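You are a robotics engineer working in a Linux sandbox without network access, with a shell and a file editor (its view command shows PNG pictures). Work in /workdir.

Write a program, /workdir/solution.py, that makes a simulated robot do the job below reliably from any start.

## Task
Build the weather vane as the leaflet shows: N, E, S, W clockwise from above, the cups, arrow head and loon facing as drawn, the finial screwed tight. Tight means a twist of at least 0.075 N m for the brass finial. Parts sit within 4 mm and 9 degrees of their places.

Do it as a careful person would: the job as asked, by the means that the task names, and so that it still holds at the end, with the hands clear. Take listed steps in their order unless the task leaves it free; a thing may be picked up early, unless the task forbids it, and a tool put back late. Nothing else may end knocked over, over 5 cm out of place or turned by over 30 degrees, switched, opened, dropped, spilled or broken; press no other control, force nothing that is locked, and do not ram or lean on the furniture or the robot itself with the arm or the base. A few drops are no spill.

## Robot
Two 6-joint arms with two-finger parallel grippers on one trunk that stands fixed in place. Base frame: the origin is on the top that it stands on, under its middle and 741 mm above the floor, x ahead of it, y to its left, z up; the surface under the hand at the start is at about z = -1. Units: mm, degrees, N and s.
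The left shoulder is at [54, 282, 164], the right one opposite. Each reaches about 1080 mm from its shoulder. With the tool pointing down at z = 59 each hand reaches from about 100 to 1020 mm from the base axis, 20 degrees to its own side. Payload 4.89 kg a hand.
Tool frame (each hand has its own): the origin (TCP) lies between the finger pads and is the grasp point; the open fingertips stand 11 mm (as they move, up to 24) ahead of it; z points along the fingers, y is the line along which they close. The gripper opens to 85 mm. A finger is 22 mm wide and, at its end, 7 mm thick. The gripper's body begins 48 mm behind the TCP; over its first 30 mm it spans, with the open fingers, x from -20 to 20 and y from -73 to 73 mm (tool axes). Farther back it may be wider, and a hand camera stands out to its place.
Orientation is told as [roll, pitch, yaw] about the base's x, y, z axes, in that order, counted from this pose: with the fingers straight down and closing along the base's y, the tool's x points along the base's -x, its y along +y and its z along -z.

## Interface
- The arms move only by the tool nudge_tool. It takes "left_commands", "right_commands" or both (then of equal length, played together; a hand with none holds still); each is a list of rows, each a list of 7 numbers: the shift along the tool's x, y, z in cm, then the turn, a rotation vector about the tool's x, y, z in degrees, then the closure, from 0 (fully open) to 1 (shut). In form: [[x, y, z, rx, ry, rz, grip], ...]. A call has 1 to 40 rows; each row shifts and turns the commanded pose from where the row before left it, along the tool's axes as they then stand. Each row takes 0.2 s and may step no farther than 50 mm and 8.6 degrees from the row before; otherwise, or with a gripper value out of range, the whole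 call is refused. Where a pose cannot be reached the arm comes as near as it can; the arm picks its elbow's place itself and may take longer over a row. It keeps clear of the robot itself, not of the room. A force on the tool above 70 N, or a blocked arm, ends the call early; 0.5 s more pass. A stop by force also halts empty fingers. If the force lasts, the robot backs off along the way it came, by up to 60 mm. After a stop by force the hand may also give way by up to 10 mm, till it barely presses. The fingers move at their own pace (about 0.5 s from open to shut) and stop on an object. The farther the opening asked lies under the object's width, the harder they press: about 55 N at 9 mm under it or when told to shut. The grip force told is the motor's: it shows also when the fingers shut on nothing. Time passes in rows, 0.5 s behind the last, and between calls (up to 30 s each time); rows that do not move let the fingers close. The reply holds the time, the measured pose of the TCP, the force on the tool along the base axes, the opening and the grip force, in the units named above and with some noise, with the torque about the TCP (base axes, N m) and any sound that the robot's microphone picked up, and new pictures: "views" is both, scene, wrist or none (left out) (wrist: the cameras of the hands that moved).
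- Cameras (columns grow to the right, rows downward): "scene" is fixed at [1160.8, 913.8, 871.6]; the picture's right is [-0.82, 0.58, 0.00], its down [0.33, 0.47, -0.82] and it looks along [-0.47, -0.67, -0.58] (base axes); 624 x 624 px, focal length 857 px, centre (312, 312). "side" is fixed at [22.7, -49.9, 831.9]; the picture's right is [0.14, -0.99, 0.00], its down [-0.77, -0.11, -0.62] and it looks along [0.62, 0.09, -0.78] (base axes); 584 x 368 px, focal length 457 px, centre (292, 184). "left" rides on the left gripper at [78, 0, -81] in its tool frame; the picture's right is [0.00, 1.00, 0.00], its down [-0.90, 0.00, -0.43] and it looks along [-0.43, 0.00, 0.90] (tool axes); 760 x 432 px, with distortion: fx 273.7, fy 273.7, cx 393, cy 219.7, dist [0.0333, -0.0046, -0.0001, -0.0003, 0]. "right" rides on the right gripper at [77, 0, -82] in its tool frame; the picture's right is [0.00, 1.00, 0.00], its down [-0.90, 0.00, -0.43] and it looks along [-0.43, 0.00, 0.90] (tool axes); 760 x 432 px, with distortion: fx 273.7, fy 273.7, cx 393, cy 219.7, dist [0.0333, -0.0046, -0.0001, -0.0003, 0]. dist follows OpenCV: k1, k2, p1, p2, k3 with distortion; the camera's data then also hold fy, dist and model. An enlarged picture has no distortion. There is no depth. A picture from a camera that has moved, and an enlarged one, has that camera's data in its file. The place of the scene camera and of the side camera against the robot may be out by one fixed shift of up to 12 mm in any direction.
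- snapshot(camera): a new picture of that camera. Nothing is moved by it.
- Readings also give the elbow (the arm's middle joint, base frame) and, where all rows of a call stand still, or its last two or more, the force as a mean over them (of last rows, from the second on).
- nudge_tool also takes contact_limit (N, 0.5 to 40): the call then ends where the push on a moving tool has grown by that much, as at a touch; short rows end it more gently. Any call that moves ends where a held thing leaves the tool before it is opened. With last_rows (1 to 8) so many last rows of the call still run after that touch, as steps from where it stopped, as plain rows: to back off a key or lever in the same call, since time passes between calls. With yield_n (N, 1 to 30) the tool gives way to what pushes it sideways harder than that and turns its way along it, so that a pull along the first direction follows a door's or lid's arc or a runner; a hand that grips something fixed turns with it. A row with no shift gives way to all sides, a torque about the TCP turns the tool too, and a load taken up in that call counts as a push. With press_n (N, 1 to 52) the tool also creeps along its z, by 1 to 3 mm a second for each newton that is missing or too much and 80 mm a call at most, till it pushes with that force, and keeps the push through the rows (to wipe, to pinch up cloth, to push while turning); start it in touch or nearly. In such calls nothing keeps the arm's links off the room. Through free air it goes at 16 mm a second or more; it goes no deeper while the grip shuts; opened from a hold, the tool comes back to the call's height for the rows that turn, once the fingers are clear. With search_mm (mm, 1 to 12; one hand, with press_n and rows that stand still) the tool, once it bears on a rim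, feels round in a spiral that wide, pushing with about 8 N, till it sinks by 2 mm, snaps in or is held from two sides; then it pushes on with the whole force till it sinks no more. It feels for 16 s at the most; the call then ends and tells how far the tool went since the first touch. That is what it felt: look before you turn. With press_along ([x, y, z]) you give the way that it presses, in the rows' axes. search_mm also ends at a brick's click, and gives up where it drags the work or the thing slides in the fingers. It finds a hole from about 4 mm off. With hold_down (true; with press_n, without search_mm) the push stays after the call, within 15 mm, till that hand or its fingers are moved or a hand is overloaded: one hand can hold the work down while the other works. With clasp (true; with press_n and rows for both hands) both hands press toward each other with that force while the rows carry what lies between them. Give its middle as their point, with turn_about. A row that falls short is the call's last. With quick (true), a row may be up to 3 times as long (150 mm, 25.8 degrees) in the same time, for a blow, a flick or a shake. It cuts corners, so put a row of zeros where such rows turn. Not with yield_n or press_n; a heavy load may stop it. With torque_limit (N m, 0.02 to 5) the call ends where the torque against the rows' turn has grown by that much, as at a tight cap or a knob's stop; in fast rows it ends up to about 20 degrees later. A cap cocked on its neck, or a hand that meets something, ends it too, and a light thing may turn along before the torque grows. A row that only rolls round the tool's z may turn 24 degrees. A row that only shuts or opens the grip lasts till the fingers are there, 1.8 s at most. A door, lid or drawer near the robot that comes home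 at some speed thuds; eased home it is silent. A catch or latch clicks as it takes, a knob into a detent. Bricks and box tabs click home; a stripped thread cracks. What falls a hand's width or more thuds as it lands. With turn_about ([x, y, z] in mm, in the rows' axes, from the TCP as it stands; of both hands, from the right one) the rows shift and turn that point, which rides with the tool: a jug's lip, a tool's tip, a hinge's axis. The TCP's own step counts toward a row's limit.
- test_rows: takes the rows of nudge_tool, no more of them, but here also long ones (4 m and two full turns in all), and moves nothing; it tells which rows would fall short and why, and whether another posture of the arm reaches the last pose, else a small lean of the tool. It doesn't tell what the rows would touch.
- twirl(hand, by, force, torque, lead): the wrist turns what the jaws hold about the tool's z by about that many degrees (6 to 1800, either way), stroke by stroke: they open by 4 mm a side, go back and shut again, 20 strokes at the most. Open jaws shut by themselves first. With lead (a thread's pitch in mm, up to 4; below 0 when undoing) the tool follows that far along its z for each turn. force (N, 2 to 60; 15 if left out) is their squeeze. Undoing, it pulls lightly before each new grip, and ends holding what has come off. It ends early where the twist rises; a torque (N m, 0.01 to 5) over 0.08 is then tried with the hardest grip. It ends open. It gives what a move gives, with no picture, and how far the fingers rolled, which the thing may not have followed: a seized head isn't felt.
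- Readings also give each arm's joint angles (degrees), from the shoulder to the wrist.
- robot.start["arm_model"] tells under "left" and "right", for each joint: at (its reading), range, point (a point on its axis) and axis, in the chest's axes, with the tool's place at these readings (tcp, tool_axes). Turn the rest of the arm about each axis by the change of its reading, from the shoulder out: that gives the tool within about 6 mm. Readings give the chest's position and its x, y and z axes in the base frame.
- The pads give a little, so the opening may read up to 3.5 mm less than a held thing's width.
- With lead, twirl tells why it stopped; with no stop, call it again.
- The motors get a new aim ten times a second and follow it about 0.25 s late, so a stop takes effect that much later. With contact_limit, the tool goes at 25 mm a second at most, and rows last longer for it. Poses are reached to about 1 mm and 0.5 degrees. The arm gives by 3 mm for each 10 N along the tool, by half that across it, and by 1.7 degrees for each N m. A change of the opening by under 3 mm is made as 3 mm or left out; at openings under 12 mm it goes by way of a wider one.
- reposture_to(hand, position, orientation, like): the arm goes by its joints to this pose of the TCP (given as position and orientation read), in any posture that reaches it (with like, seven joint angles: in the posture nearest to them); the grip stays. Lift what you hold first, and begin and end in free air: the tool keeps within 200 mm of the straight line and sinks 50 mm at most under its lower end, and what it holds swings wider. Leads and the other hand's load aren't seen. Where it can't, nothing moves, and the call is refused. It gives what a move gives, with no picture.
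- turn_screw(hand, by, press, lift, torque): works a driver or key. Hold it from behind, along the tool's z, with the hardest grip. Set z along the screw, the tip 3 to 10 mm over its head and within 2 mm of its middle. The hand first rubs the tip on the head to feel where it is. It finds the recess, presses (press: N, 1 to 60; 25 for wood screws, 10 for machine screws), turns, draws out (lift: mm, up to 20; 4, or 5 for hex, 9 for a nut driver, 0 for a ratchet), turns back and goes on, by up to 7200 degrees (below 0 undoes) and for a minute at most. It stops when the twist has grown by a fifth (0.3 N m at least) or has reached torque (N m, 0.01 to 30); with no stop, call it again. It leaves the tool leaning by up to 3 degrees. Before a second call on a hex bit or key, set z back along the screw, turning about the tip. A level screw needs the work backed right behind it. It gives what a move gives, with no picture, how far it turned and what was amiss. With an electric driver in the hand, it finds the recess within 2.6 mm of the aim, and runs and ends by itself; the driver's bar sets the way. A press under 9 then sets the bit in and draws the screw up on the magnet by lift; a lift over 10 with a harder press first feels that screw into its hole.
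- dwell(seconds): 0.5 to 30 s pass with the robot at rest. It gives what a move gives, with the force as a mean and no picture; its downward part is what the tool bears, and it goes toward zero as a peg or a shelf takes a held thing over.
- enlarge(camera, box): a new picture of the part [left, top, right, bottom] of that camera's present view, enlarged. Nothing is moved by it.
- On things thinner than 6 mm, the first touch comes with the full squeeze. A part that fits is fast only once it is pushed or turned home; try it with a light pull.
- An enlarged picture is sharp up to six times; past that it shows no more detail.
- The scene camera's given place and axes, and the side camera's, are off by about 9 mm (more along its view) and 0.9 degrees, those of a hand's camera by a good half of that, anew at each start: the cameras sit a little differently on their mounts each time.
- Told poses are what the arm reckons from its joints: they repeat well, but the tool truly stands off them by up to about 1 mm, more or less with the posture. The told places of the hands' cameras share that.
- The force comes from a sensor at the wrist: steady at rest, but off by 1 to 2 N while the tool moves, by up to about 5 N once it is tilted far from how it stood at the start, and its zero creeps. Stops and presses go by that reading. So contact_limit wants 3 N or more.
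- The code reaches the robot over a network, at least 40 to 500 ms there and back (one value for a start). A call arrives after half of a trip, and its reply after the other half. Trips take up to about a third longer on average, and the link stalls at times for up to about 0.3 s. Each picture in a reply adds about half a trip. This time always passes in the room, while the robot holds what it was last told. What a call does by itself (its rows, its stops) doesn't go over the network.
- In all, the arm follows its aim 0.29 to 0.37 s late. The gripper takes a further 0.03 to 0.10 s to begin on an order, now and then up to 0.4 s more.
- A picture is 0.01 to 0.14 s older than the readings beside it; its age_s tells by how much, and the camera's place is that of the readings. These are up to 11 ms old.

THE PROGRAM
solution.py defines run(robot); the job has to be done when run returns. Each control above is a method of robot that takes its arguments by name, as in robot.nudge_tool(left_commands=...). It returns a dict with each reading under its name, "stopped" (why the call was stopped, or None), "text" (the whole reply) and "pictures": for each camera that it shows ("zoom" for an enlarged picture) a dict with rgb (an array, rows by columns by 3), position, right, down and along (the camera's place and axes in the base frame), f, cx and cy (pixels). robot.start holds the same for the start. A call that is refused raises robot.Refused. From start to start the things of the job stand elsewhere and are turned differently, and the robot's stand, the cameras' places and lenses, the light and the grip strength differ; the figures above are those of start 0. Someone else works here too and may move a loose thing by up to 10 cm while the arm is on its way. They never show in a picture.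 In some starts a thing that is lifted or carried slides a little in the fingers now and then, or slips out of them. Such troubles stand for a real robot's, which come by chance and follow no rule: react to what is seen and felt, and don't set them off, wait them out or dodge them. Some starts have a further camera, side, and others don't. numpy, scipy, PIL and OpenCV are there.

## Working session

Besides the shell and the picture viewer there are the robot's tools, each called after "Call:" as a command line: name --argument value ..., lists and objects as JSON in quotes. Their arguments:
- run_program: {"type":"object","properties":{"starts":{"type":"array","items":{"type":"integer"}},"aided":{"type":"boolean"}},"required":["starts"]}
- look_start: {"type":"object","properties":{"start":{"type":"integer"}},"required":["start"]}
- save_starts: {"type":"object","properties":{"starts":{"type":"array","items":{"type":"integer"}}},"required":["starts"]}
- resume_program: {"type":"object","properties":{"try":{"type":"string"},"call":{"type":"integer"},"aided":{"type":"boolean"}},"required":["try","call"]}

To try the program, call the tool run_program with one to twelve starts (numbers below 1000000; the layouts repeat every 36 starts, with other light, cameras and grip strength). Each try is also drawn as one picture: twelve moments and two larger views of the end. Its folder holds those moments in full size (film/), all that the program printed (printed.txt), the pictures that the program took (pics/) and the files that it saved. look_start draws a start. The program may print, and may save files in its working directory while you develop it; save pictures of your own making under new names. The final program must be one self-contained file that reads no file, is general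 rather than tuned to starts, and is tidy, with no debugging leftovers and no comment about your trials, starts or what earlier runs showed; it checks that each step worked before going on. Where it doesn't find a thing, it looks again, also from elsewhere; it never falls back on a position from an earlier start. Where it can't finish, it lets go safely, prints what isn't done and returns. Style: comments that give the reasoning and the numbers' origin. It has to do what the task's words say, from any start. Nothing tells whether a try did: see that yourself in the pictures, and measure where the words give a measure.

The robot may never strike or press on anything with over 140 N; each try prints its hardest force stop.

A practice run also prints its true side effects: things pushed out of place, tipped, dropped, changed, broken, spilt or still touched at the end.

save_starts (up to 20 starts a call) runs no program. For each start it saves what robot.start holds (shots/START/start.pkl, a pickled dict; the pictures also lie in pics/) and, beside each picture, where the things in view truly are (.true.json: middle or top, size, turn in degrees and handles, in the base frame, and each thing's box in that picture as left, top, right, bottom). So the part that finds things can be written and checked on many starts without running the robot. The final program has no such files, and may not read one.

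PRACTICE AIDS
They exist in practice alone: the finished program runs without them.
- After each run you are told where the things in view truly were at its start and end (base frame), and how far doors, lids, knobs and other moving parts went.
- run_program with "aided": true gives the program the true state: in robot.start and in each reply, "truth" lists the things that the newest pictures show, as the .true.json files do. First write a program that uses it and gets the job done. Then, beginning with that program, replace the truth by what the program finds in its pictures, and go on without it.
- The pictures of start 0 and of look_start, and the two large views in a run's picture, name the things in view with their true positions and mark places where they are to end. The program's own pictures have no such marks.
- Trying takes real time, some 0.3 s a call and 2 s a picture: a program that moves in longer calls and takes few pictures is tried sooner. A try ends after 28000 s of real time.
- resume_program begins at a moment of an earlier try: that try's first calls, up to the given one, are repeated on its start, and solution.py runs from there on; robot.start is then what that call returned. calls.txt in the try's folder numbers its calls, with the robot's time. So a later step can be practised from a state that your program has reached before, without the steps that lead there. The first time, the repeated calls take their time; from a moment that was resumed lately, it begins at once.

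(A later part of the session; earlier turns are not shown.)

```bash
cd /workdir && cat src/g_build.py src/z_dev.py build.py
```

```text
# ------------------------------------------------------------------------------------------------
# Building
# ------------------------------------------------------------------------------------------------

HOVER = 12.0  # a part waits this high over the mast's tip or a socket's mouth
DROP = 5.0  # where the fingers have no room, a part that is well in may fall the last bit
STROKE = 35  # the fingers may roll this far from square to the bar before they near the loon's beak
TIGHT = 0.125  # N m: the 0.075 asked for, and five times the error of a mean reading


class Job(Bench):
    def persist(self, action, *arguments, tries=3):
        """Do something, and after a mishap try again."""
        for left in reversed(range(tries)):
            try:
                return action(*arguments)
            except Mishap as mishap:
                log("!!", str(mishap))  # dev
                snap(self, "_%d" % _calls[0])  # dev
                self.take_stock()
                if not left:
                    raise
                print(f"Trying again, since {mishap}.")

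    def take_stock(self):
        """Let things come to rest, feel whether the load is still there, and back off from a tight spot."""
        reply = self.robot.dwell(seconds=3)
        for arm in self.arms:
            arm.read(reply)
            if arm.load and not arm.feels_something():
                part = arm.load.part
                part.last_seen, arm.load = arm.tool @ arm.load.held, None
                log("!! lost at", inverse(self.board) @ part.last_seen)  # dev
                arm.open_to(arm.gap + 2 * PLAY)
                if part.is_over_target(part.last_seen):
                    part.place = part.target
            if self.room(arm).clearance(arm.tool) < 2:
                arm.follow([shifted(arm.tool, (0, 0, 30))], contact_limit=5)

    def measure_foot(self):
        self.find_foot()
        self.calibrate(self.right)
        self.find_leaflet()
        self.calibrate(self.left)
        self.calibrate_scene()

    def prepare(self):
        for arm in self.arms:
            arm.go(shifted(arm.tool, (0, 0, 450 - arm.tool[2, 3])), self.parking(arm), speed=240)
        self.persist(self.find_leaflet)
        self.persist(self.measure_foot)
        self.leaflet_home = self.leaflet.place
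        for design, (_, carrier, seat) in zip(designs(), steps()):
            carrier = next(thing for thing in (self.foot, *self.parts) if thing.name == carrier)
            self.parts.append(Part(design, self.scale, carrier, seat))
        self.persist(self.survey)

    # Taking a part, and setting it down

    def plan(self, arm, part, targets, depth):
        # A part that has rolled off the board lies lower by the board's thickness.
        level = self.board[2, 3] - BOARD * (part.corners[:, 2].min() < self.board[2, 3] - BOARD / 2)

        def choose(*without):
            return choose_grasp(self.room(arm, [part, *without], level), part, targets, depth + HOVER)

        self.park(self.other(arm))
        if arm is not self.worker and not choose(self.leaflet):
            return None
        self.make_room(arm)
        self.park(self.other(arm))
        plan = choose()
        log("plan", part.name, arm.name, *(("tilts", tilt_of(plan.pick @ plan.grasp), tilt_of(plan.put @ plan.grasp), "cam", (plan.pick @ plan.grasp)[2, 0], "width", plan.width, "pinch", plan.pinch) if plan else ()))  # dev
        return plan

    def take(self, part, plan):
        arm, part.place = plan.arm, plan.pick
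        if arm.gap > plan.width + 2 * PLAY:
            arm.open_to(plan.width + 2 * PLAY)
        self.travel(arm, shifted(plan.pick @ plan.grasp, (0, 0, RISE)))
        arm.open_to(plan.width + 2 * PLAY)
        sight = self.sight(arm, part)
        place, score = refine([sight], part.shape, part.place, ON_LEVEL)
        log("  close", score, inverse(part.place) @ place, sight[0], part.shape, place)  # dev
        if score < SURE:
            part.place = None
            raise Mishap(f"the {part.name} is no longer where it was")
        part.place = part.last_seen = place
        tool = place @ plan.grasp
        arm.follow([shifted(tool, (0, 0, RISE - 10)), tool], contact_limit=5)
        is_down = distance(arm.tool, tool)[0] < 3
        if is_down:
            arm.settle(tool)
            arm.open_to(plan.width - 9)  # the full squeeze
        log("  shut", arm.gap, plan.width, inverse(tool) @ arm.tool, arm.force)  # dev
        if not (is_down and arm.feels_something() and arm.gap < plan.width + 3):
            arm.open_to(plan.width + 2 * PLAY)
            arm.go(shifted(tool, (0, 0, RISE)), speed=50)
            part.place = None
            raise Mishap(f"the fingers missed the {part.name}")
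        arm.load, part.place = Load(part, inverse(arm.tool) @ place, plan.pinch), None
        arm.go(shifted(arm.tool, (0, 0, 30)), speed=40)

    def see_load(self, arm):
        """Measure how the part sits in the fingers. Tells whether it could be made out.

        It slides in the plane of the pads, which the hand's own camera sees edge on, so the room's
        camera looks too. It counts as having slid only where that fits the pictures clearly better.
        """
        load = arm.load
        shape, frame, place = load.part.shape, arm.tool @ pose(load.pinch), arm.tool @ load.held
        sights = [(arm.look(carry(place, shape.corners), margin=12), [(fingers_shape(round(arm.gap)), arm.tool)])]
        place, score = refine(sights, shape, place, (0.3, 1, 0.3, 0.3, 0.3, 1), frame=frame)
        log("  held", score, inverse(arm.tool) @ place @ inverse(load.held), arm.gap, sights[0][0], shape, place)  # dev
        if self.scene:
            view = self.scene.look(carry(place, shape.corners), margin=20)
            screens = [(hand_shape(round(arm.gap)), arm.tool), *placed(self.things([self.leaflet]))]
            if Outline(view, shape, place, screens).shown > 0.25:
                sights.append((view, screens))
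            log("  side", Outline(view, shape, place, screens).shown, agreement(view, shape, place, screens), view, shape, arm.tool, place)  # dev
        as_held = np.mean([agreement(view, shape, place, screens) for view, screens in sights])
        for shifts, turns in (([0], (0, 8, -8)), ((0, 8, -8), (0, 12, -12, 24, -24))):
            starts = [frame @ pose((x, 0, z), (0, turn, 0)) @ inverse(frame) @ arm.tool @ load.held
                      for x, z, turn in product(shifts, shifts, turns)]
            slid, better = best_fit(sights, shape, starts, (4, 1, 4, 1.5, 8, 3), narrowing(6), frame)
            log("  free", as_held, better, inverse(frame) @ slid @ inverse(load.held) @ pose(load.pinch), *(("!! slid", sights[0][0], shape, slid) if better > as_held + 0.12 / len(sights) else ()))  # dev
            from_hand = agreement(sights[0][0], shape, slid, sights[0][1])
            if better > as_held + 0.12 / len(sights) and from_hand > score - 0.02:
                place, score = slid, from_hand
            if score > SURE + 0.05:
                break
        if score > SURE - 0.05:
            load.held = inverse(arm.tool) @ place
        return score > SURE - 0.05

    def lower(self, arm, target, depth):
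        """Let the load down from over the target till it bears. Tells how far short (mm) it stays."""
        seat = target @ inverse(arm.load.held)
        entry = shifted(seat, (0, 0, depth + 4))
        arm.go(shifted(seat, (0, 0, depth + HOVER)), entry, speed=50)
        arm.settle(entry)
        # Slowly where it enters and where it comes to bear: a stop takes a third of a second.
        for height, speed in ((max(depth - 6, 5), 6), (5, 25), (-1.5, 6)):
            way = seat[2, 3] + height - arm.tool[2, 3]
            stopped = way < -2 and arm.follow([shifted(arm.tool, (0, 0, way))], speed, contact_limit=6)
            log("  down", height, inverse(target) @ arm.tool @ arm.load.held, arm.force, arm.gap)  # dev
            if stopped:
                break
        return (arm.tool - seat)[2, 3]

    def let_go(self, arm, rise):
        part = arm.load.part
        part.last_seen, arm.load = arm.tool @ arm.load.held, None
        arm.open_to(arm.gap + 2 * PLAY)
        back = arm.tool @ pose((0, 0, -12))
        arm.go(back, shifted(back, (0, 0, 15)), speed=50)
        arm.go(shifted(back, (0, 0, max(rise, RISE))), speed=120)

    def set_down(self, arm, place):
        """Put the load on the table, or back into its holder."""
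        part = arm.load.part
        self.travel(arm, shifted(place @ inverse(arm.load.held), (0, 0, PEG + HOVER + 8)))
        self.see_load(arm)
        self.lower(arm, place, PEG)
        self.let_go(arm, 0)
        part.place = place
        if not self.track(arm, part, IN_SEAT, 3):
            part.place = None

    def shift(self, part):
        """Lay a part anew that can't be taken to its place as it lies: on its stand, else in the open."""
        taken = cKDTree(self.room(self.worker, [part]).cloud[:, :2])
        spots = grid(self.board, (-320, 321), (-130, 101), 20)
        spot = spots[np.argmax(taken.query(spots[:, :2])[0] - np.linalg.norm(spots - part.middle, axis=1) / 8)]
        rests = sorted(part.rests[bool(part.stand and part.fold):], key=lambda rest: rest[2, 2] < -0.7)
        choices = [[pose(spot) @ spin(yaw) @ rest for yaw in range(0, 360, 30)] for rest in rests]
        if part.stand and part.stand.place is not None:
            choices.insert(0, [part.stand.place @ spin(yaw) @ part.laid_out for yaw in (0, 180)])
        for targets, arm in product(choices, self.nearest_first(part.middle)):
            plan = self.plan(arm, part, targets, PEG)
            if plan:
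                self.take(part, plan)
                self.set_down(arm, plan.put)
                return
        raise Mishap(f"there is no way to grasp the {part.name}")

    def fetch(self, part):
        """Take it so that it can be brought to its place."""
        for _ in range(3):
            for arm, drop in product(self.nearest_first(part.middle)[:1], (0, DROP)):
                target = shifted(part.target, (0, 0, drop))
                plan = self.plan(arm, part, part.lookalikes(target), part.depth - drop)
                if plan:
                    turn = inverse(target) @ plan.put
                    plan.grasp, plan.pick = turn @ plan.grasp, plan.pick @ inverse(turn)
                    self.take(part, plan)
                    return
            self.shift(part)
            self.find_lost(part)
        raise Mishap(f"there is no way to bring the {part.name} to its place")

    # Putting a part on the vane

    def lookout(self, arm, hover, carrier):
        """A pose near the hovering one from which the camera sees past the load to foot and carrier."""
        room, options = self.room(arm), []
        back = unit(hover[:3, 0] * (-1, -1, 0))
        offsets = [away * back for away in (0, 40, 80, 120, 160, -60)] + [y * hover[:3, 1] for y in (50, -50, 90, -90)]
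        for offset in (offset + up * UP for offset in offsets for up in (20, 60)):
            tool = shifted(hover, offset)
            if room.clearance(tool) > 14:
                shown = min(self.shown(arm, self.foot, tool), 0.5) + min(self.shown(arm, carrier, tool), 0.6)
                options.append((shown - np.linalg.norm(offset) / 600, tool))
        return max(options, key=lambda option: option[0], default=(0, hover))[1]

    def see_vane(self, arm, *things):
        """The foot is loose, and the arms turn on the mast."""
        for thing in dict.fromkeys(things):
            if not self.track(arm, thing, *((ON_LEVEL, 4, 120) if thing is self.foot else (ON_MAST, 8, 0))):
                raise Mishap(f"the {thing.name} is not to be seen")

    def put(self, arm):
        load, part = arm.load, arm.load.part

        def over(height):
            return shifted(part.target @ inverse(load.held), (0, 0, height))

        self.travel(arm, self.lookout(arm, over(part.depth + HOVER), part.carrier))
        self.see_vane(arm, self.foot, part.carrier)
        self.travel(arm, over(part.depth + HOVER + 8))
        if not arm.feels_something() or not self.see_load(arm):
            raise Mishap(f"the {part.name} isn't in the fingers as it was")
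        room, hand = self.room(arm), hand_shape(round(arm.gap))
        blocked = [height + 1 for height in (*range(8), *np.arange(8, part.depth + HOVER, 8))
                   if room.round_shape(hand, over(height)) < 0.3 or room.round_arm(over(height)) < -8]
        drop = max(blocked, default=0)
        if drop > DROP + 2:
            raise Mishap(f"the {part.name} has slid too far in the fingers")
        short = drop + self.lower(arm, shifted(part.target, (0, 0, drop)), part.depth - drop)
        if not arm.feels_something():
            raise Mishap(f"the {part.name} slipped out")
        # The finial stays on the mast's tip till it is turned.
        if short > (part.depth + 2.5 if part.name == "finial" else max(drop + 1.5, DROP)):
            arm.go(shifted(arm.tool, (0, 0, part.depth + HOVER - short)), speed=30)
            raise Mishap(f"the {part.name} caught {short:.0f} mm over its place")
        if part.name == "finial":
            mast = pose(part.target[:3, 3])
            turned_on = [mast @ spin(-yaw) @ inverse(mast) @ arm.tool for yaw in range(0, STROKE + 1, 5)]
            hand = hand_shape(round(arm.gap + 2 * PLAY))
            arm.go(arm.tool, *takewhile(lambda tool: room.round_shape(hand, tool) > 2, turned_on))
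        self.let_go(arm, part.depth + HOVER)
        part.place = part.target

    def screw(self, arm, finial):
        """Turn the finial home in short strokes; twirl's long ones would sweep the loon round."""
        finial.place = shifted(finial.target, (0, 0, finial.depth))
        if not self.track(arm, finial, (0.7, 0.7, 5, 1, 1, 0), 6):
            finial.place = None
            raise Mishap("the finial isn't on the mast")
        width, bar = finial.pinches[0][2], next(part for part in self.parts if part.name == "bar")
        # The pads end 3 mm over its seat, off the bar's hub; it slides down between them as it turns.
        ways = [pose(finial.target[:3, 3]) @ spin(yaw_of(bar.place) + yaw) @ pose((0, 0, fingertip(width) + 3))
                @ STRAIGHT_DOWN for yaw in (0, 180)]
        ways = [tool for tool in ways if all(arm.chain.solve(tool @ spin(yaw)) is not None
                                             for yaw in range(-STROKE, STROKE + 1, 5))]
        if not ways:
            raise Mishap("the wrist can't roll far enough over the finial")
        square_on = min(ways, key=lambda tool: distance(tool, arm.tool)[1])
        self.travel(arm, shifted(square_on, (0, 0, RISE)))
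        arm.open_to(width + 8)
        arm.go(square_on, contact_limit=5)
        for stroke in range(55):
            arm.go(square_on @ spin(-STROKE), speed=20)
            arm.open_to(width - 3)  # a light squeeze: the pads slip before the thread can strip
            # Its 9 mm of thread at 1.25 mm a turn take 37 strokes; the last ones go slowly.
            rows = 9 if stroke < 32 else 20
            stopped = arm.send([spin(2 * STROKE / rows)] * rows, torque_limit=0.07)
            log("  stroke", inverse(square_on) @ arm.tool, arm.force, arm.twist, arm.gap)  # dev
            is_there = arm.feels_something()
            twist = self.tighten(arm, square_on @ spin(STROKE)) if stopped and is_there else 0
            arm.open_to(width + 8)
            if twist > TIGHT:
                twist -= arm.mean_twist()  # the sensor's zero creeps
            if twist > TIGHT or not is_there:
                break
        arm.go(square_on, shifted(square_on, (0, 0, RISE)), speed=50)
        finial.place = finial.target
        if twist <= TIGHT:
            raise Mishap("the finial doesn't come tight")
        print(f"The finial is tight, at {twist:.2f} N m.")

    @staticmethod
    def tighten(arm, end):
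        """Turn on degree by degree, and tell the twist reached. A push of 7 N keeps the foot from turning."""
        arm.send([pose((0, 0, 1))] * 2)
        twists = []
        while distance(arm.tool, end)[1] > 2 and len(twists) < 2 * STROKE:
            arm.send([spin(0.5)] * 2)
            twists.append(arm.twist)
            log("  step", arm.twist, arm.force)  # dev
            if arm.twist > TIGHT + 0.03 or (len(twists) == 5 and np.mean(twists[1:]) < 0.05):
                break
        return arm.mean_twist()

    def check_seat(self, arm, part):
        if part.carrier is not self.foot:
            self.see_vane(arm, part.carrier)
        part.place = part.target
        part.seated = self.track(arm, part, IN_SEAT, 2)
        if not part.seated:
            part.place = None
            raise Mishap(f"the {part.name} isn't at its place")

    def fit(self, part):
        """Go on with a step from wherever it stands."""
        if self.worker.load and self.worker.load.tries >= 2:
            self.set_down(self.worker, part.last_seen)
        if not self.worker.load:
            self.find_lost(part)
            if not part.is_over_target(part.place):
                self.fetch(part)
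        if self.worker.load:
            self.worker.load.tries += 1
            self.put(self.worker)
        if part.name == "finial":
            self.screw(self.worker, part)
        self.check_seat(self.worker, part)

    def find_lost(self, first):
        """A part whose place isn't known may be in the hand's way, so all of them are sought."""
        for part in (first, *self.parts, *self.parts):
            if part.place is None:
                self.find(part)

    def inspect(self):
        """Look the finished vane over, and fit again what has come off."""
        for part in self.parts:
            if part.carrier is not self.foot and not self.track(self.worker, part, IN_SEAT, 3):
                part.place, part.seated = part.target, False
                self.persist(self.fit, part, tries=6)

    def tidy_up(self):
        if self.worker.load:
            self.set_down(self.worker, self.worker.load.part.last_seen)
        if self.leaflet_home is not None:
            self.move_leaflet(self.leaflet_home)
        for arm in self.arms:
            self.park(arm)

    def build(self):
        self.prepare()
        for part in self.parts:
            if part.seated: continue  # dev
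            snap(self)  # dev
            self.persist(self.fit, part, tries=8)
        self.inspect()

    def run(self):
        for stage in (self.build, lambda: self.persist(self.tidy_up)):
            try:
                stage()
            except (Mishap, self.robot.Refused) as mishap:
                print(f"Stopped, since {mishap}.")
        undone = [part.name for part in self.parts if not part.seated] if self.parts else ["all parts"]
        print(f"Not fitted: {', '.join(undone)}." if undone else "The weather vane is built.")


def run(robot):
    Job(robot).run()
import pickle, time as _time
_n=[0]; _t0=_time.time()
def _fmt(a):
    if isinstance(a,np.ndarray) and a.shape==(4,4):
        return '(%.1f %.1f %.1f |%.1f %.1f %.1f)'%(*a[:3,3],*Rotation.from_matrix(a[:3,:3]).as_euler('xyz',True))
    if isinstance(a,np.ndarray): return str(np.round(a,2).tolist())
    if isinstance(a,float): return '%.2f'%a
    if isinstance(a,(list,tuple)): return '['+' '.join(_fmt(x) for x in a)+']'
    return str(a)
def log(*args):
    views=[a for a in args if isinstance(a,View)]; shapes=[a for a in args if isinstance(a,Shape)]
    poses=[a for a in args if isinstance(a,np.ndarray) and a.shape==(4,4)]
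    k=next((i for i,a in enumerate(args) if isinstance(a,Shape)),len(args))
    text=' '.join(_fmt(a) for a in args[:k] if not isinstance(a,View))
    if views:
        _n[0]+=1; text+=' #%d'%_n[0]
        v=views[0]; im=(255*(v.rgb[:,:,::-1]/255.)**0.75).astype('u1').copy()
        for sh,p in zip(shapes,poses[-len(shapes):]):
            for q in Outline(v,sh,p,most=1500).pixels: cv2.circle(im,tuple(int(x) for x in np.round(q*8)),7,(0,255,0),-1,cv2.LINE_AA,3)
        cv2.putText(im,'%d '%_n[0]+text[:40],(3,18),0,.6,(255,0,255),2)
        cv2.imwrite('v%03d.jpg'%_n[0],im)
        pickle.dump(({k:x for k,x in v.__dict__.items() if k!='_edges'},poses),open('v%03d.pkl'%_n[0],'wb'))
    with open('log.txt','a') as f: f.write(text+'\n')
def _plain(a):
    if isinstance(a,View): return {k:x for k,x in a.__dict__.items() if k!='_edges'}
    if isinstance(a,(list,tuple)): return [_plain(x) for x in a]
    return a
def dump(name,*args):
    import os
    while os.path.exists(name+'.pkl'): name+='_'
    pickle.dump(_plain(args),open(name+'.pkl','wb'))
_calls=[0]
def snap(job,tag=''):
    st=dict(scale=job.scale,board=job.board,foot=job.foot.place,leaflet=job.leaflet.place,home=job.leaflet_home,worker=job.worker.name,more=[(p.seat,p.last_seen) for p in job.parts],
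        loads=[a.load and (job.parts.index(a.load.part),a.load.held,a.load.pinch) for a in job.arms],gaps=[a.gap for a in job.arms],
        parts=[(p.place,p.seated,p.stand.place if p.stand else None) for p in job.parts],
        arms=[(a.mounting_error,a.opening,a.tool) for a in job.arms],calls=_calls[0],
        start={k:v for k,v in job.robot.start.items() if k in('arm_model','chest position')},lens=[a.lens for a in job.arms],mount=[a.mount for a in job.arms],scene=job.scene and (job.scene.lens,job.scene.mounting_error))
    pickle.dump(st,open('state%02d%s.pkl'%(sum(p.seated for p in job.parts),tag),'wb'))
    log('== call',_calls[0],'t',_calls[-1],'cpu',_time.process_time(),'wall',_time.time()-_t0)
def restore(job,st):
    job.scale=s=st['scale']; job.board=st['board']; job.leaflet_home=st['home']; job.worker=getattr(job,st.get('worker','right'))
    job.foot=Thing('foot',Shape(foot_solids(),scale=s,step=2),st['foot'],4); job.leaflet=Thing('leaflet',Shape(leaflet_solids(),scale=s,step=6),st['leaflet'])
    job.parts=[]
    if st.get('scene'): job.scene.lens,job.scene.mounting_error=st['scene']; job.scene.mount=camera_pose(job.scene.lens)
    else: job.scene=None
    for d,(_,c,seat) in zip(designs(),steps()): job.parts.append(Part(d,s,next(t for t in (job.foot,*job.parts) if t.name==c),seat))
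    for p,(a,b) in zip(job.parts,st.get('more',[])): p.seat,p.last_seen=a,b
    for a,l in zip(job.arms,st.get('loads',[])): a.load=l and Load(job.parts[l[0]],*l[1:])
    for p,(a,b,c) in zip(job.parts,st['parts']):
        p.place,p.seated=a,b
        if p.stand: p.stand.place=c
    for a,(m,o,t),l,mo in zip(job.arms,st['arms'],st['lens'],st['mount']): a.mounting_error,a.opening,a.lens,a.mount=m,o,l,mo
class _Counting:
    def __init__(s,robot): s._r=robot; s.start=robot.start; s.Refused=robot.Refused
    def __getattr__(s,name):
        f=getattr(s._r,name)
        def g(**k):
            r=f(**k); _calls[:]=[_calls[0]+1,r.get('time_s',_calls[-1])]
            for key in r:
                if 'sound' in key or 'heard' in key or 'microph' in key: log('!! sound',key,r[key])
            return r
        return g
_run=run
RESUME=None
#RESUME_HERE
def run(robot):
    if not RESUME: return _run(_Counting(robot))
    st=pickle.loads(RESUME); _calls[:]=[st['calls'],0]
    r=_Counting(robot); r.start=dict(robot.start); r.start.update(st['start']); r.start['pictures']={'right':st['lens'][0],'left':st['lens'][1],'scene':st['lens'][1]}
    job=Job(r); restore(job,st); _n[0]=100
    resumed(job)
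def resumed(job):
    job.prepare=lambda: job.take_stock()
    job.run()
import sys,glob,re
dev='final' not in sys.argv
out=''
for f in sorted(glob.glob('/workdir/src/[a-y]_*.py')):
    out+=open(f).read()
if dev:
    try: out+='\n\n'+open('/workdir/src/z_dev.py').read()
    except FileNotFoundError: pass
    if len(sys.argv)>2:
        import pickle,numpy as np
        f=glob.glob(f'/workdir/runs/{sys.argv[1]}*')[0]+f'/state{sys.argv[2]}.pkl'
        st=pickle.load(open(f,'rb'))
        for l in st['lens']+([st['scene'][0]] if st.get('scene') else []): l['rgb']=np.zeros((*l['rgb'].shape[:2],0),'u1')
        out=out.replace('#RESUME_HERE','RESUME=%r'%pickle.dumps(st)); print('resume at call',st['calls'],f)
        if len(sys.argv)>3: out+=open(sys.argv[3]).read()
else:
    out=''.join(l for l in out.splitlines(True) if not l.rstrip().endswith('# dev'))
open('/workdir/solution.py','w').write(out)
compile(out,'solution.py','exec'); print(len(out.splitlines()),'lines', 'dev' if dev else 'final')
```

```bash
cd /workdir/w && cat sim.py drops.py show.sh ed.py; ls /workdir /workdir/runs
```

```text
"""Offline stand-in: python3 sim.py LAYOUT [seed=..] [slip=p] [move=p] [slide=p] [only=name,..] [from=N]"""
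import os
os.environ['OMP_NUM_THREADS']=os.environ['OPENBLAS_NUM_THREADS']='1'
import sys,pickle,glob,time,traceback,shutil
sys.path.insert(0,'/workdir/w')
for f in sorted(glob.glob('/workdir/src/[a-z]_*.py')): exec(compile(open(f).read(),f,'exec'))
cv2.setNumThreads(1)
from tab import truth
Lf=pickle.load(open('/workdir/w/leaf36.pkl','rb'))
LAY={'bar':[(0,-156,0)],'cross':[(-196,40,-45)],'rotor':[(205.5,53.8,-90)],'sleeve':[(-264,-73,0)],'loon':[(323,-156,0)],'skirt':[(-284,-146,0)],
 'large ball':[(-196,-146,0)],'small ball':[(196,-68.5,0)],'finial':[(-136,-83,0)],'ring':[(284,-68,0)],'arrow':[(196,-156,0)],'cup':[(381,-68,0),(381,5,0),(381,78,0)]}
COL={'hole':(12,8,8),'foot':(70,70,75),'leaflet':(225,225,215),'stand':(120,85,50),'skirt':(190,95,55),'large ball':(190,95,55),'small ball':(190,95,55),'cup':(190,95,55),
 'cross':(60,60,60),'rotor':(60,60,60),'bar':(60,60,60),'sleeve':(60,60,60),'loon':(60,60,60),'board':(190,180,160)}
class T:
    def __init__(s,name,shape,place,part=None): s.name,s.shape,s.place,s.part,s.on=name,shape,place,part,None
_faces={}
def faces(shape):
    if id(shape) not in _faces:
        out=[]
        for so in shape.solids:
            h=ConvexHull(so); out.append((so,h.simplices,h.equations))
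        _faces[id(shape)]=(shape,out)
    return _faces[id(shape)][1]
def render(items,cam,f,c,size,rng,k=2):
    W,H=size[0]*k,size[1]*k; f=f*k; c=np.array(c)*k-0.5
    img=np.empty((H,W,3),np.uint8); img[:]=(70,110,85); Z=np.zeros((H,W),np.float32)
    for name,shape,place in items:
        M=inverse(cam)@place; col=np.array(COL.get(name,(170,120,20)),float)
        for ns,(so,tri,eq) in enumerate(faces(shape)):
            if name=='foot': col=np.array([(90,90,95),(30,30,30),(70,70,70),(130,130,130),(50,50,50),(235,235,240)][min(ns,5)],float)
            P=carry(M,so)
            if P[:,2].min()<8: continue
            px=c+f*P[:,:2]/P[:,2:]
            lo=np.maximum(np.floor(px.min(0)).astype(int),0); hi=np.minimum(np.ceil(px.max(0)).astype(int)+1,(W,H))
            if (hi<=lo).any(): continue
            n=eq[:,:3]@M[:3,:3].T; d=(n*P[tri[:,0]]).sum(1); fr=np.flatnonzero(d<0)
            ids=np.zeros((hi[1]-lo[1],hi[0]-lo[0]),np.uint16); q=np.round((px-lo)*16).astype(np.int32)
            for j in fr: cv2.fillConvexPoly(ids,q[tri[j]],int(j)+1,8,4)
            yy,xx=np.nonzero(ids); j=ids[yy,xx]-1; yy+=lo[1]; xx+=lo[0]
            a=(n/d[:,None]).astype(np.float32)
            iz=np.clip(a[j,0]*((xx-c[0])/f)+a[j,1]*((yy-c[1])/f)+a[j,2],1/P[:,2].max(),1/P[:,2].min())
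            m=iz>Z[yy,xx]; yy,xx,j=yy[m],xx[m],j[m]; Z[yy,xx]=iz[m]
            sh=0.6+0.45*(eq[:,:3]@place[:3,:3].T)@unit(np.array([.3,.5,.8]))
            img[yy,xx]=np.clip(sh[:,None]*col,0,255).astype(np.uint8)[j]
    img=cv2.GaussianBlur(cv2.resize(img,tuple(size),interpolation=cv2.INTER_AREA),(0,0),0.8)
    return np.clip(img+rng.integers(-3,4,img.shape,dtype=np.int16),0,255).astype(np.uint8)
class Sim:
    class Refused(Exception): pass
    def __init__(s,i,seed=0,slip=0,move=0,slide=0,only=None):
        s.rng=rng=np.random.default_rng([i,seed]); s.p=dict(slip=slip,move=move,slide=slide); s.only=only
        s.start=pickle.load(open(f'/workdir/shots/{i}/start.pkl','rb'))
        F,sc,P,_=Lf[i]; s.sc=sc; s.F=F; s.z=F[2,3]; s.t=0
        P=pose((*P[:2,3],s.z-5))@spin(yaw_of(P)); s.home=P
        s.foot=T('foot',Shape(foot_solids(),scale=sc,step=2),F); s.leaf=T('leaflet',Shape(leaflet_solids(),scale=sc,step=6),P)
        s.board=[('board',Shape([box((x,x+60),(y,y+55),(-5,0)) for x in range(-420,420,60) for y in range(-200,130,55)],scale=sc/.96,step=100),F)]
        s.things=[s.foot,s.leaf]; lay={k:list(v) for k,v in LAY.items()}
        for n,y in zip(rng.permutation(list('NESW')),(-155.5,-77.5,1,79)): lay[n]=[(-376.5,y,0)]
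        cs=[Thing('foot',None)]
        for d,(_,c,seat) in zip(designs(),steps()):
            p=Part(d,sc,next(t for t in cs if t.name==c),seat); cs.append(p)
            x,y,a=lay[d.name].pop(); base=F@pose(np.array((x,y,0))*sc/.973)@spin(a)
            s.things.append(T(d.name,p.shape,base@p.laid_out,p))
            s.things[-1].holes=d.rims and Shape([np.vstack([r-n,r+.15*n]) for r,n in d.rims],scale=sc)
            if p.stand: s.things.append(T('stand',p.stand.shape,base))
        s.arms={}
        for side in('left','right'):
            a=Arm(s,side); a.chain.allowed=a.chain.range.copy(); a.err=pose(rng.normal(0,3,3),rng.normal(0,.3,3)); a.held=None; a.tw=0.; a.fz=0; s.arms[side]=a
        s.scene=Camera(s,'scene'); s.scene.err=pose(rng.normal(0,7,3),rng.normal(0,.6,3))
        s.turned=0; s.hits={}; s.moved=set(); s.events=[]
    def note(s,*a):
        log('## SIM',*a); s.events.append(' '.join(_fmt(x) for x in a))
    def reply(s,stopped=None,**k):
        r=dict(stopped=stopped,text='',time_s=s.t,**k)
        for side,a in s.arms.items():
            ang=np.zeros(7); ang[a.chain.joints]=a.angles
            r.update({side+'_position':a.tool[:3,3].copy(),side+'_orientation':Rotation.from_matrix((a.tool@STRAIGHT_DOWN)[:3,:3]).as_euler('xyz',True),
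              side+'_finger_gap':a.gap,side+'_ft_force':s.rng.normal(0,.3,3)+(0,0,a.fz),side+'_torque':s.rng.normal(0,.012,3)+(0,0,a.tw),side+'_joint angles':ang})
        return r
    def dwell(s,seconds): s.t+=seconds; return s.reply()
    def enlarge(s,camera,box):
        a=s.arms.get(camera,s.scene); L=a.lens; l,t,r,b=box; H,W=L['rgb'].shape[:2]; assert 0<=l<r<=W and 0<=t<b<=H,box
        k=W/(r-l); f=L['f']*k; c=((L['cx']-l)*k,(L['cy']-t)*k); size=(W,round((b-t)*k)); cam=a.tool@a.mount
        items=s.board+[(t.name,t.shape,t.place) for t in s.things]+[('bar',(fingers_shape if h is a else hand_shape)(round(h.gap)),h.tool) for h in s.arms.values()]
        items+=[('hole',t.holes,t.place) for t in s.things if getattr(t,'holes',0)]
        s.t+=.5
        return s.reply(pictures={'zoom':dict(rgb=render(items,cam@a.err,f,c,size,s.rng),position=cam[:3,3],right=cam[:3,0],down=cam[:3,1],along=cam[:3,2],f=f,cx=c[0],cy=c[1])})
    def test_rows(s,**k):
        (key,rows),=k.items(); a=s.arms[key.split('_')[0]]; tool=a.tool; assert len(rows)<=40
        for r in rows:
            tool=tool@pose(np.array(r[:3])*10,r[3:6])
            if a.chain.solve(tool) is None: return dict(text='would fall short')
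        return dict(text='ok')
    def seats(s,t):
        c=next(x for x in s.things if x.name==t.part.carrier.name)
        return [c.place@x.part.seat for x in s.things if x.name==t.name]
    def support(s,t):
        """(z of the origin at which it bears, final pose or None)"""
        p=t.place
        if t is s.leaf: return s.z-5,pose((*p[:2,3],s.z-5))@spin(yaw_of(p))
        for fl in t.part.flips:
            q=p@fl
            if angle_between(q[:3,2],UP)>25: continue
            for seat in s.seats(t):
                d=np.linalg.norm((q-seat)[:2,3])
                if d<3 and q[2,3]>seat[2,3]-3:
                    up=max(9*s.sc-s.turned/360*1.2,0) if t.name=='finial' else 0
                    best=min(t.part.lookalikes(seat),key=lambda x:distance(x,q)[1])
                    if distance(best,q)[1]>12 and not s.hits.get(t.name): s.hits[t.name]=1; s.note('BAD turn at seat',t.name,distance(best,q)[1])
                    return seat[2,3]+up+p[2,3]-q[2,3],shifted(seat,(0,0,up))
                if d<9 and q[2,3]>seat[2,3]+t.part.depth-2: return seat[2,3]+t.part.depth+p[2,3]-q[2,3],None
            if t.part.stand:
                for h in s.things:
                    if h.name=='stand' and np.linalg.norm((q-h.place)[:2,3])<3:
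                        r=min((h.place@spin(y)@t.part.laid_out for y in(0,90,180,270)),key=lambda x:distance(x,q)[1]); return r[2,3]+p[2,3]-q[2,3],r
        return p[2,3]-(carry(p,t.shape.corners)[:,2].min()-s.z),None
    def settle(s,t):
        side=-t.place[2,:3]; r=t.shape.lying(max([-UP,*t.shape.stable_sides()],key=lambda n:n@side))
        mid=carry(t.place,t.shape.middle); y=yaw_of(t.place@inverse(r)); r=spin(y)@r
        t.place=shifted(r,(*(mid-carry(r,t.shape.middle))[:2],s.z))
    def free(s,t,place,gap=3,also=()):
        tree=cKDTree(np.vstack([carry(o.place,o.shape.skin) for o in s.things if o is not t and o not in also]))
        q=carry(inverse(s.F)@place,t.shape.corners)
        return tree.query(carry(place,t.shape.skin))[0].min()>gap and np.abs(q[:,0]).max()<415 and -195<q[:,1].min() and q[:,1].max()<125 and np.abs(q[:,:2]).max(1).min()>66
    def fall(s,t):
        z,fin=s.support(t)
        if fin is not None and t.place[2,3]-z<max(t.part.depth,25): t.place=fin; s.note('slip, fell back',t.name); return
        h=t.place[2,3]-s.z
        for n in range(400):
            rests=t.part.rests
            k=s.rng.choice([0,s.rng.integers(1,3),s.rng.integers(len(rests))],p=[.3,.6,.1] if t.part.fold else [.4,0,.6]); r=spin(s.rng.uniform(0,360))@rests[k]
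            if t.name in('cross','rotor','bar','skirt') and s.rng.random()<.9: r=spin(s.rng.uniform(0,360))
            p=shifted(r,(*(t.place[:2,3]+s.rng.normal(0,20+n/3,2)),s.z))
            if s.free(t,p): t.place=p; s.note('slip',t.name,'h',h,inverse(s.F)@p); return
        raise RuntimeError('no place')
    def wants(s,kind,t): return t.part and (not s.only or t.name in s.only) and (kind,id(t)) not in s.moved and (s.moved.add((kind,id(t))) or s.rng.random()<s.p[kind])
    def grip(s,a,op):
        if a.held:
            t,H,w=a.held
            if op>w+.5:
                a.held=None; a.gap=op; a.tw=0; a.fz=0; z,fin=s.support(t)
                if t.place[2,3]-z>8: s.note('DROP',t.name,t.place[2,3]-z)
                if fin is not None: t.place=fin
                else: s.settle(t)
            return
        if op<a.gap:
            for t in s.things:
                q=carry(inverse(a.tool)@t.place,t.shape.skin)
                for g in np.arange(a.gap,op,-.5):
                    tip=fingertip(g); m=(np.abs(q[:,0])<11)&(q[:,2]<tip)&(q[:,2]>tip-37)&(np.abs(q[:,1])<a.gap/2+1)
                    if not m.any():
                        if np.linalg.norm(q,axis=1).min()>60: break
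                        continue
                    w=np.ptp(q[m,1])
                    if w>=g-.5:
                        off=(q[m,1].max()+q[m,1].min())/2
                        if not t.part and t is not s.leaf: s.note('BAD grip on',t.name)
                        onmast=t.name=='finial' and s.support(t)[1] is not None
                        if not onmast: t.place=a.tool@pose((0,-off,0))@inverse(a.tool)@t.place
                        w-=2.5*(t.name=='skirt'); a.held=(t,inverse(a.tool)@t.place,w); a.gap=w-.3; a.went=0; a.onmast=onmast
                        a.slip=s.rng.choice([s.rng.uniform(5,130),s.rng.uniform(5,500)]) if not onmast and s.wants('slip',t) else 1e9
                        a.slide=s.rng.uniform(5,300) if not onmast and s.wants('slide',t) else 1e9
                        return
        a.gap=op
    def bump(s,a):
        hand=hand_shape(round(a.gap)); L=a.chain.limbs(a.angles); inv=inverse(a.tool)
        held=a.held[0] if a.held else None
        for t in s.things:
            if t is held: continue
            mid=carry(t.place,t.shape.middle); ds={}
            if np.linalg.norm(mid-carry(a.tool,hand.middle))<t.shape.radius+hand.radius:
                q=carry(inv@t.place,t.shape.points); q=q[((q>hand.corners.min(0))&(q<hand.corners.max(0))).all(1)]
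                if len(q): ds['hand']=hand.depth(q).max()-.5
            if (np.linalg.norm(L[:,:3]-mid,axis=1)-L[:,3]).min()<t.shape.radius: ds['limb']=(L[:,3]-cdist(L[:,:3],carry(t.place,t.shape.points[::3])).min(1)).max()-8
            if held and np.linalg.norm(mid-carry(held.place,held.shape.middle))<t.shape.radius+held.shape.radius and (held is s.leaf or s.support(held)[1] is None):
                ds['load']=held.shape.depth(carry(inverse(held.place)@t.place,t.shape.points[::2])).max()-.7
            for k,d in ds.items():
                if d>0 and d>s.hits.get((k,t.name),0)+.5: s.hits[k,t.name]=d; s.note('HIT',a.name,k,t.name,d)
        d=s.z-carry(a.tool,hand.corners)[:,2].min()
        if d>0 and d>s.hits.get('board',0)+.5: s.hits['board']=d; s.note('HIT board',d)
    def nudge_tool(s,contact_limit=None,torque_limit=None,**k):
        (key,rows),=k.items(); a=s.arms[key.split('_')[0]]; s.t+=.9
        if not 1<=len(rows)<=40: raise s.Refused('rows')
        for r in rows:
            if np.linalg.norm(r[:3])>5.001 or np.linalg.norm(r[3:6])>(24 if np.abs(r[:5]).max()<1e-6 else 8.6) or not 0<=r[6]<=1: raise s.Refused(f'row {r}')
        for r in rows:
            s.t+=.2; s.grip(a,85*(1-r[6])); A=a.tool; B=A@pose(np.array(r[:3])*10,r[3:6]); mm,deg=distance(A,B)
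            if mm+deg<1e-6: continue
            ang=a.chain.solve(B)
            if ang is None: s.note('SHORT',B); continue
            a.tool,a.angles=B,ang
            if a.held and a.onmast:
                t=a.held[0]; end=9*s.sc/1.2*360; s.turned=min(s.turned+r[5],end+3); t.place=s.support(t)[1]
                a.tw=np.interp(s.turned-end,(-20,-12,0,3),(.025,.09,.09,.45))*np.sign(r[5]) if r[5] else a.tw
                if torque_limit and a.tw>torque_limit+.01: return s.reply('the torque grew')
            elif a.held:
                t,H,w=a.held; t.place=B@H; z,_=s.support(t); a.went+=mm; a.fz=0
                if t.place[2,3]<z:
                    over=z-t.place[2,3]; t.place=shifted(t.place,(0,0,over)); a.fz=over*3.3
                    if over>1.9 and contact_limit: a.tool=shifted(B,(0,0,over-.5)); return s.reply('touch as much as was asked')
                    if over>4: s.note('PRESS',t.name,over)
                if a.went>a.slide:
                    a.slide=1e9; d=pose(s.rng.normal(0,2.5,3)*(1,0,1),(0,s.rng.normal(0,6),0)); a.held=(t,d@H,w); t.place=B@d@H; s.note('slide',t.name,d)
                if a.went>a.slip:
                    a.held=None; a.gap=85*(1-r[6]); s.fall(t); return s.reply('the held thing left the tool')
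            else:
                for t in s.things:
                    if t.part and t.place[2,3]<s.z+20 and np.linalg.norm((t.place-B)[:3,3])<120 and B[2,3]<A[2,3] and s.wants('move',t):
                        h=[x for x in s.things if x.name=='stand' and np.linalg.norm((x.place-t.place)[:2,3])<3]
                        for n in range(100):
                            d=pose(carry(spin(s.rng.uniform(0,360)),(s.rng.uniform(20,100),0,0)))@pose(t.place[:3,3],(0,0,s.rng.normal(0,20)))@pose(-t.place[:3,3])
                            if s.free(t,d@t.place,10,h):
                                for x in (t,*h): x.place=d@x.place
                                s.note('moved',t.name,inverse(s.F)@t.place); break
            s.bump(a)
        return s.reply()
    def verdict(s):
        bad=[t.name for t in s.things if t.part and not any(distance(q,t.place@fl)[0]<2 and (not t.part.fold or distance(q,t.place)[1]<9) for seat in s.seats(t) for q in t.part.lookalikes(seat) for fl in t.part.flips)]
        if distance(s.leaf.place,s.home)[0]>40: bad.append('leaflet')
        return bad
def known(job,sim,n):
    "skip the set-up, and the first n parts"
    job.scale=sim.sc; job.board=sim.F; job.foot=Thing('foot',sim.foot.shape,sim.F,4); job.leaflet=Thing('leaflet',sim.leaf.shape,sim.home); job.leaflet_home=sim.home
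    for d,(_,c,seat) in zip(designs(),steps()): job.parts.append(Part(d,sim.sc,next(t for t in (job.foot,*job.parts) if t.name==c),seat))
    for k,(p,t) in enumerate(zip(job.parts,[t for t in sim.things if t.part])):
        p.stands_at(t.place)
        if k<n: t.place=p.place=p.target; p.seated=True
    for a in job.arms:
        b=sim.arms[a.name]; a.mounting_error=b.err; b.tool=job.parking(a); b.angles=b.chain.solve(b.tool)
    for a in job.arms: a.read(sim.reply())
    job.prepare=lambda:None; job.scene.mounting_error=sim.scene.err
def one(i,o):
    tag=f"/tmp/sim/{i}_{o.get('seed',0)}"; shutil.rmtree(tag,ignore_errors=True); os.makedirs(tag); os.chdir(tag); _n[0]=0; _calls[:]=[0,0]
    sim=Sim(i,int(o.get('seed',0)),*(float(o.get(k,0)) for k in('slip','move','slide')),o['only'].split(',') if 'only' in o else None); t=time.time()
    import io,contextlib; out=io.StringIO()
    try:
        with contextlib.redirect_stdout(out):
            job=Job(_Counting(sim))
            if 'from' in o: known(job,sim,int(o['from']))
            if 'to' in o:
                try:
                    for p in job.parts[int(o['from']):int(o['to'])+1]: snap(job); job.persist(job.fit,p,tries=4)
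                except Mishap as m: print('Stopped',m)
            else: job.run()
    except Exception: out.write(''.join(traceback.format_exc().splitlines(True)[-8:]))
    bad=sim.verdict()
    if 'to' in o:
        for p in job.parts[int(o['to'])+1:]:
            if p.name in bad: bad.remove(p.name)
        bad=[b for b in bad if b!='leaflet']
    print(f"== {tag} {'OK' if not bad else 'FAIL '+str(bad)} calls {_calls[0]} t {sim.t:.0f} cpu {time.time()-t:.0f}\n"+''.join('   '+e+'\n' for e in sim.events[:30])+out.getvalue().replace('The weather vane is built.\n',''),end='',flush=True)
if __name__=='__main__':
    o=dict(a.split('=') for a in sys.argv[2:])
    for i in eval('['+sys.argv[1]+']'): one(i,o)
"python3 drops.py SEEDS PARTINDICES : one forced slip per case"
from sim import *
names=[n for n,_,_ in steps()]
for seed in eval('['+sys.argv[1]+']'):
    for k in eval('['+sys.argv[2]+']'):
        one((seed*7+k*5)%36,{'seed':seed*100+k,'from':k,'to':k,'slip':1,**dict(a.split('=') for a in sys.argv[3:])})
cat "$@" | grep -v "finial is tight\|held thing left\|^Stopped" | uniq -c | sed 's/^ *1 //; s/Trying again, since/>/; s#/tmp/sim/##' | cut -c1-130
def sub(p,*pairs):
    p='/workdir/src/'+p
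    s=open(p).read()
    for a,b in pairs:
        assert s.count(a)==1,(p,a,s.count(a))
        s=s.replace(a,b)
    open(p,'w').write(s)
def cut(p,a,b,new):
    p='/workdir/src/'+p
    s=open(p).read(); assert s.count(a)==1,(a,s.count(a))
    i=s.index(a); j=s.index(b,i) if b else len(s)
    open(p,'w').write(s[:i]+new+s[j:])
/workdir:
build.py
pics
runs
shots
solution.py
src
src_v1
src_v2
start0
w

/workdir/runs:
003_start2
004_start2
005_start18
006_start18
007_start18
008_start18
008_start2
008_start21
008_start7
009_start0
009_start12
009_start21
009_start32
009_start6
009_start7
010_start12
010_start17
010_start21
010_start7
011_start17
011_start7
012_start17
012_start7
013_start7
014_start7
015_start7
016_start7
017_start7
018_start7
019_start7
020_start7
021_start38
021_start48
021_start57
021_start68
022_start2
023_start57
```

```bash
cd /workdir && cp -r src src_v3 && python3 build.py && cd w && (nohup python3 sim.py '*range(18,36)' > /tmp/sweepB.txt 2>&1 &) ; cd /workdir/w && (nohup sh -c "python3 sim.py 8,16,19 > /tmp/sweepA.txt 2>&1; python3 sim.py '*range(0,12)' seed=5 move=0.15 slide=0.15 > /tmp/sweepM.txt 2>&1" >/dev/null 2>&1 &) ; sleep 2; echo started
```

```text
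1946 lines dev
started
```

Call:
run_program --starts '[57,38]'

```text
start 57: the program ran to its end; ended at 1439 s after 606 calls; force stops 0; side effects: none; picture: runs/024_start57/film.png
truly, at the start (base frame, mm): weather vane foot middle [482.0, -43.0, 119.0], turned 79.0 degrees; copper rain skirt middle [568.0, -344.0, 17.0], turned 79.0 degrees; large copper ball middle [585.0, -260.0, 25.0], turned 79.0 degrees; compass cross middle [407.0, -224.0, 14.0], turned 124.0 degrees; mast sleeve middle [502.0, -311.0, 31.0], turned 79.0 degrees; cup rotor middle [483.0, 162.0, 17.0], turned 79.0 degrees; small copper ball middle [586.0, 131.0, 19.0], turned 79.0 degrees; brass thrust ring middle [603.0, 216.0, 18.0], turned 79.0 degrees; vane bar middle [633.0, -74.0, 17.0], turned 79.0 degrees; north letter middle [409.0, -405.0, 34.0], turned 79.0 degrees; east letter middle [560.0, -436.0, 34.0], turned 79.0 degrees; south letter middle [485.0, -420.0, 34.0], turned 79.0 degrees; west letter middle [334.0, -390.0, 34.0], turned 79.0 degrees; wind cup middle [483.0, 338.0, 34.0], turned 79.0 degrees; wind cup middle [554.0, 323.0, 34.0], turned 79.0 degrees; wind cup middle [624.0, 309.0, 34.0], turned 79.0 degrees
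truly, at the end (base frame, mm): weather vane foot middle [482.0, -43.0, 119.0], turned 79.0 degrees; copper rain skirt middle [482.0, -43.0, 38.0], turned 72.0 degrees; large copper ball middle [483.0, -44.0, 65.0], turned 99.0 degrees; compass cross middle [482.0, -43.0, 90.0], turned 79.0 degrees; mast sleeve middle [502.0, -311.0, 31.0], turned 79.0 degrees; cup rotor middle [483.0, 162.0, 17.0], turned 79.0 degrees; small copper ball middle [586.0, 131.0, 19.0], turned 79.0 degrees; brass thrust ring middle [603.0, 216.0, 18.0], turned 79.0 degrees; vane bar middle [633.0, -74.0, 17.0], turned 79.0 degrees; north letter middle [407.0, -28.0, 110.0], turned 169.0 degrees; east letter middle [503.0, -437.0, 13.0], turned 150.0 degrees; south letter middle [485.0, -420.0, 34.0], turned 79.0 degrees; west letter middle [334.0, -390.0, 34.0], turned 79.0 degrees; wind cup middle [483.0, 338.0, 34.0], turned 79.0 degrees; wind cup middle [554.0, 323.0, 34.0], turned 79.0 degrees; wind cup middle [624.0, 309.0, 34.0], turned 79.0 degrees
Trying again, since the skirt caught 34 mm over its place.
Trying again, since the skirt caught 50 mm over its place.
Trying again, since the right arm was stopped: stopped in row 5 (right hand): the held thing left the tool; the commanded pose is now the measured one.
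Trying again, since the right arm was stopped: stopped in row 15 (right hand): the held thing left the tool; the commanded pose is now the measured one.
Trying again, since there is no way to grasp the E.
Trying again, since there is no way to grasp the E.
Trying again, since there is no way to grasp the E.
Trying again, since there is no way to grasp the E.
Trying again, since there is no way to grasp the E.
Stopped, since there is no way to grasp the E.
Not fitted: E, S, W, sleeve, rotor, cup, cup, cup, small ball, ring, bar, loon, arrow, finial.

start 38: the program ran to its end; ended at 1551 s after 856 calls; force stops 0; side effects: none; picture: runs/024_start38/film.png
truly, at the start (base frame, mm): weather vane foot middle [445.0, -131.0, 120.0], turned 76.0 degrees; copper rain skirt middle [517.0, -442.0, 16.0], turned 76.0 degrees; large copper ball middle [539.0, -356.0, 25.0], turned 76.0 degrees; compass cross middle [359.0, -311.0, 13.0], turned 121.0 degrees; mast sleeve middle [451.0, -405.0, 31.0], turned 76.0 degrees; cup rotor middle [456.0, 79.0, 17.0], turned 76.0 degrees; small copper ball middle [559.0, 42.0, 19.0], turned 76.0 degrees; brass thrust ring middle [581.0, 128.0, 18.0], turned 76.0 degrees; vane bar middle [597.0, -169.0, 17.0], turned 76.0 degrees; north letter middle [352.0, -496.0, 34.0], turned 76.0 degrees; east letter middle [504.0, -534.0, 34.0], turned 76.0 degrees; south letter middle [428.0, -515.0, 34.0], turned 76.0 degrees; west letter middle [276.0, -477.0, 34.0], turned 76.0 degrees; wind cup middle [465.0, 258.0, 34.0], turned 76.0 degrees; wind cup middle [536.0, 240.0, 34.0], turned 76.0 degrees; wind cup middle [607.0, 222.0, 34.0], turned 76.0 degrees
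truly, at the end (base frame, mm): weather vane foot middle [445.0, -131.0, 120.0], turned 75.0 degrees; copper rain skirt middle [445.0, -131.0, 38.0], turned 80.0 degrees; large copper ball middle [446.0, -130.0, 66.0], turned 106.0 degrees; compass cross middle [445.0, -130.0, 91.0], turned 75.0 degrees; mast sleeve middle [445.0, -131.0, 123.0], turned 97.0 degrees; cup rotor middle [458.0, -133.0, 158.0], turned 82.0 degrees; small copper ball middle [445.0, -131.0, 181.0], turned 61.0 degrees; brass thrust ring middle [445.0, -131.0, 198.0], turned 51.0 degrees; vane bar middle [445.0, -131.0, 213.0], turned 75.0 degrees; north letter middle [370.0, -111.0, 112.0], turned 165.0 degrees; east letter middle [465.0, -55.0, 112.0], turned 75.0 degrees; south letter middle [521.0, -150.0, 112.0], turned -14.0 degrees; west letter middle [425.0, -206.0, 112.0], turned -105.0 degrees; wind cup middle [503.0, -141.0, 174.0], turned -8.0 degrees; wind cup middle [425.0, -76.0, 174.0], turned 112.0 degrees; wind cup middle [407.0, -176.0, 174.0], turned -131.0 degrees
Trying again, since the left arm was stopped: stopped in row 5 (left hand): the held thing left the tool; the commanded pose is now the measured one.
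Trying again, since the cup is no longer where it was.
The finial is tight, at 0.20 N m.
The weather vane is built.
```

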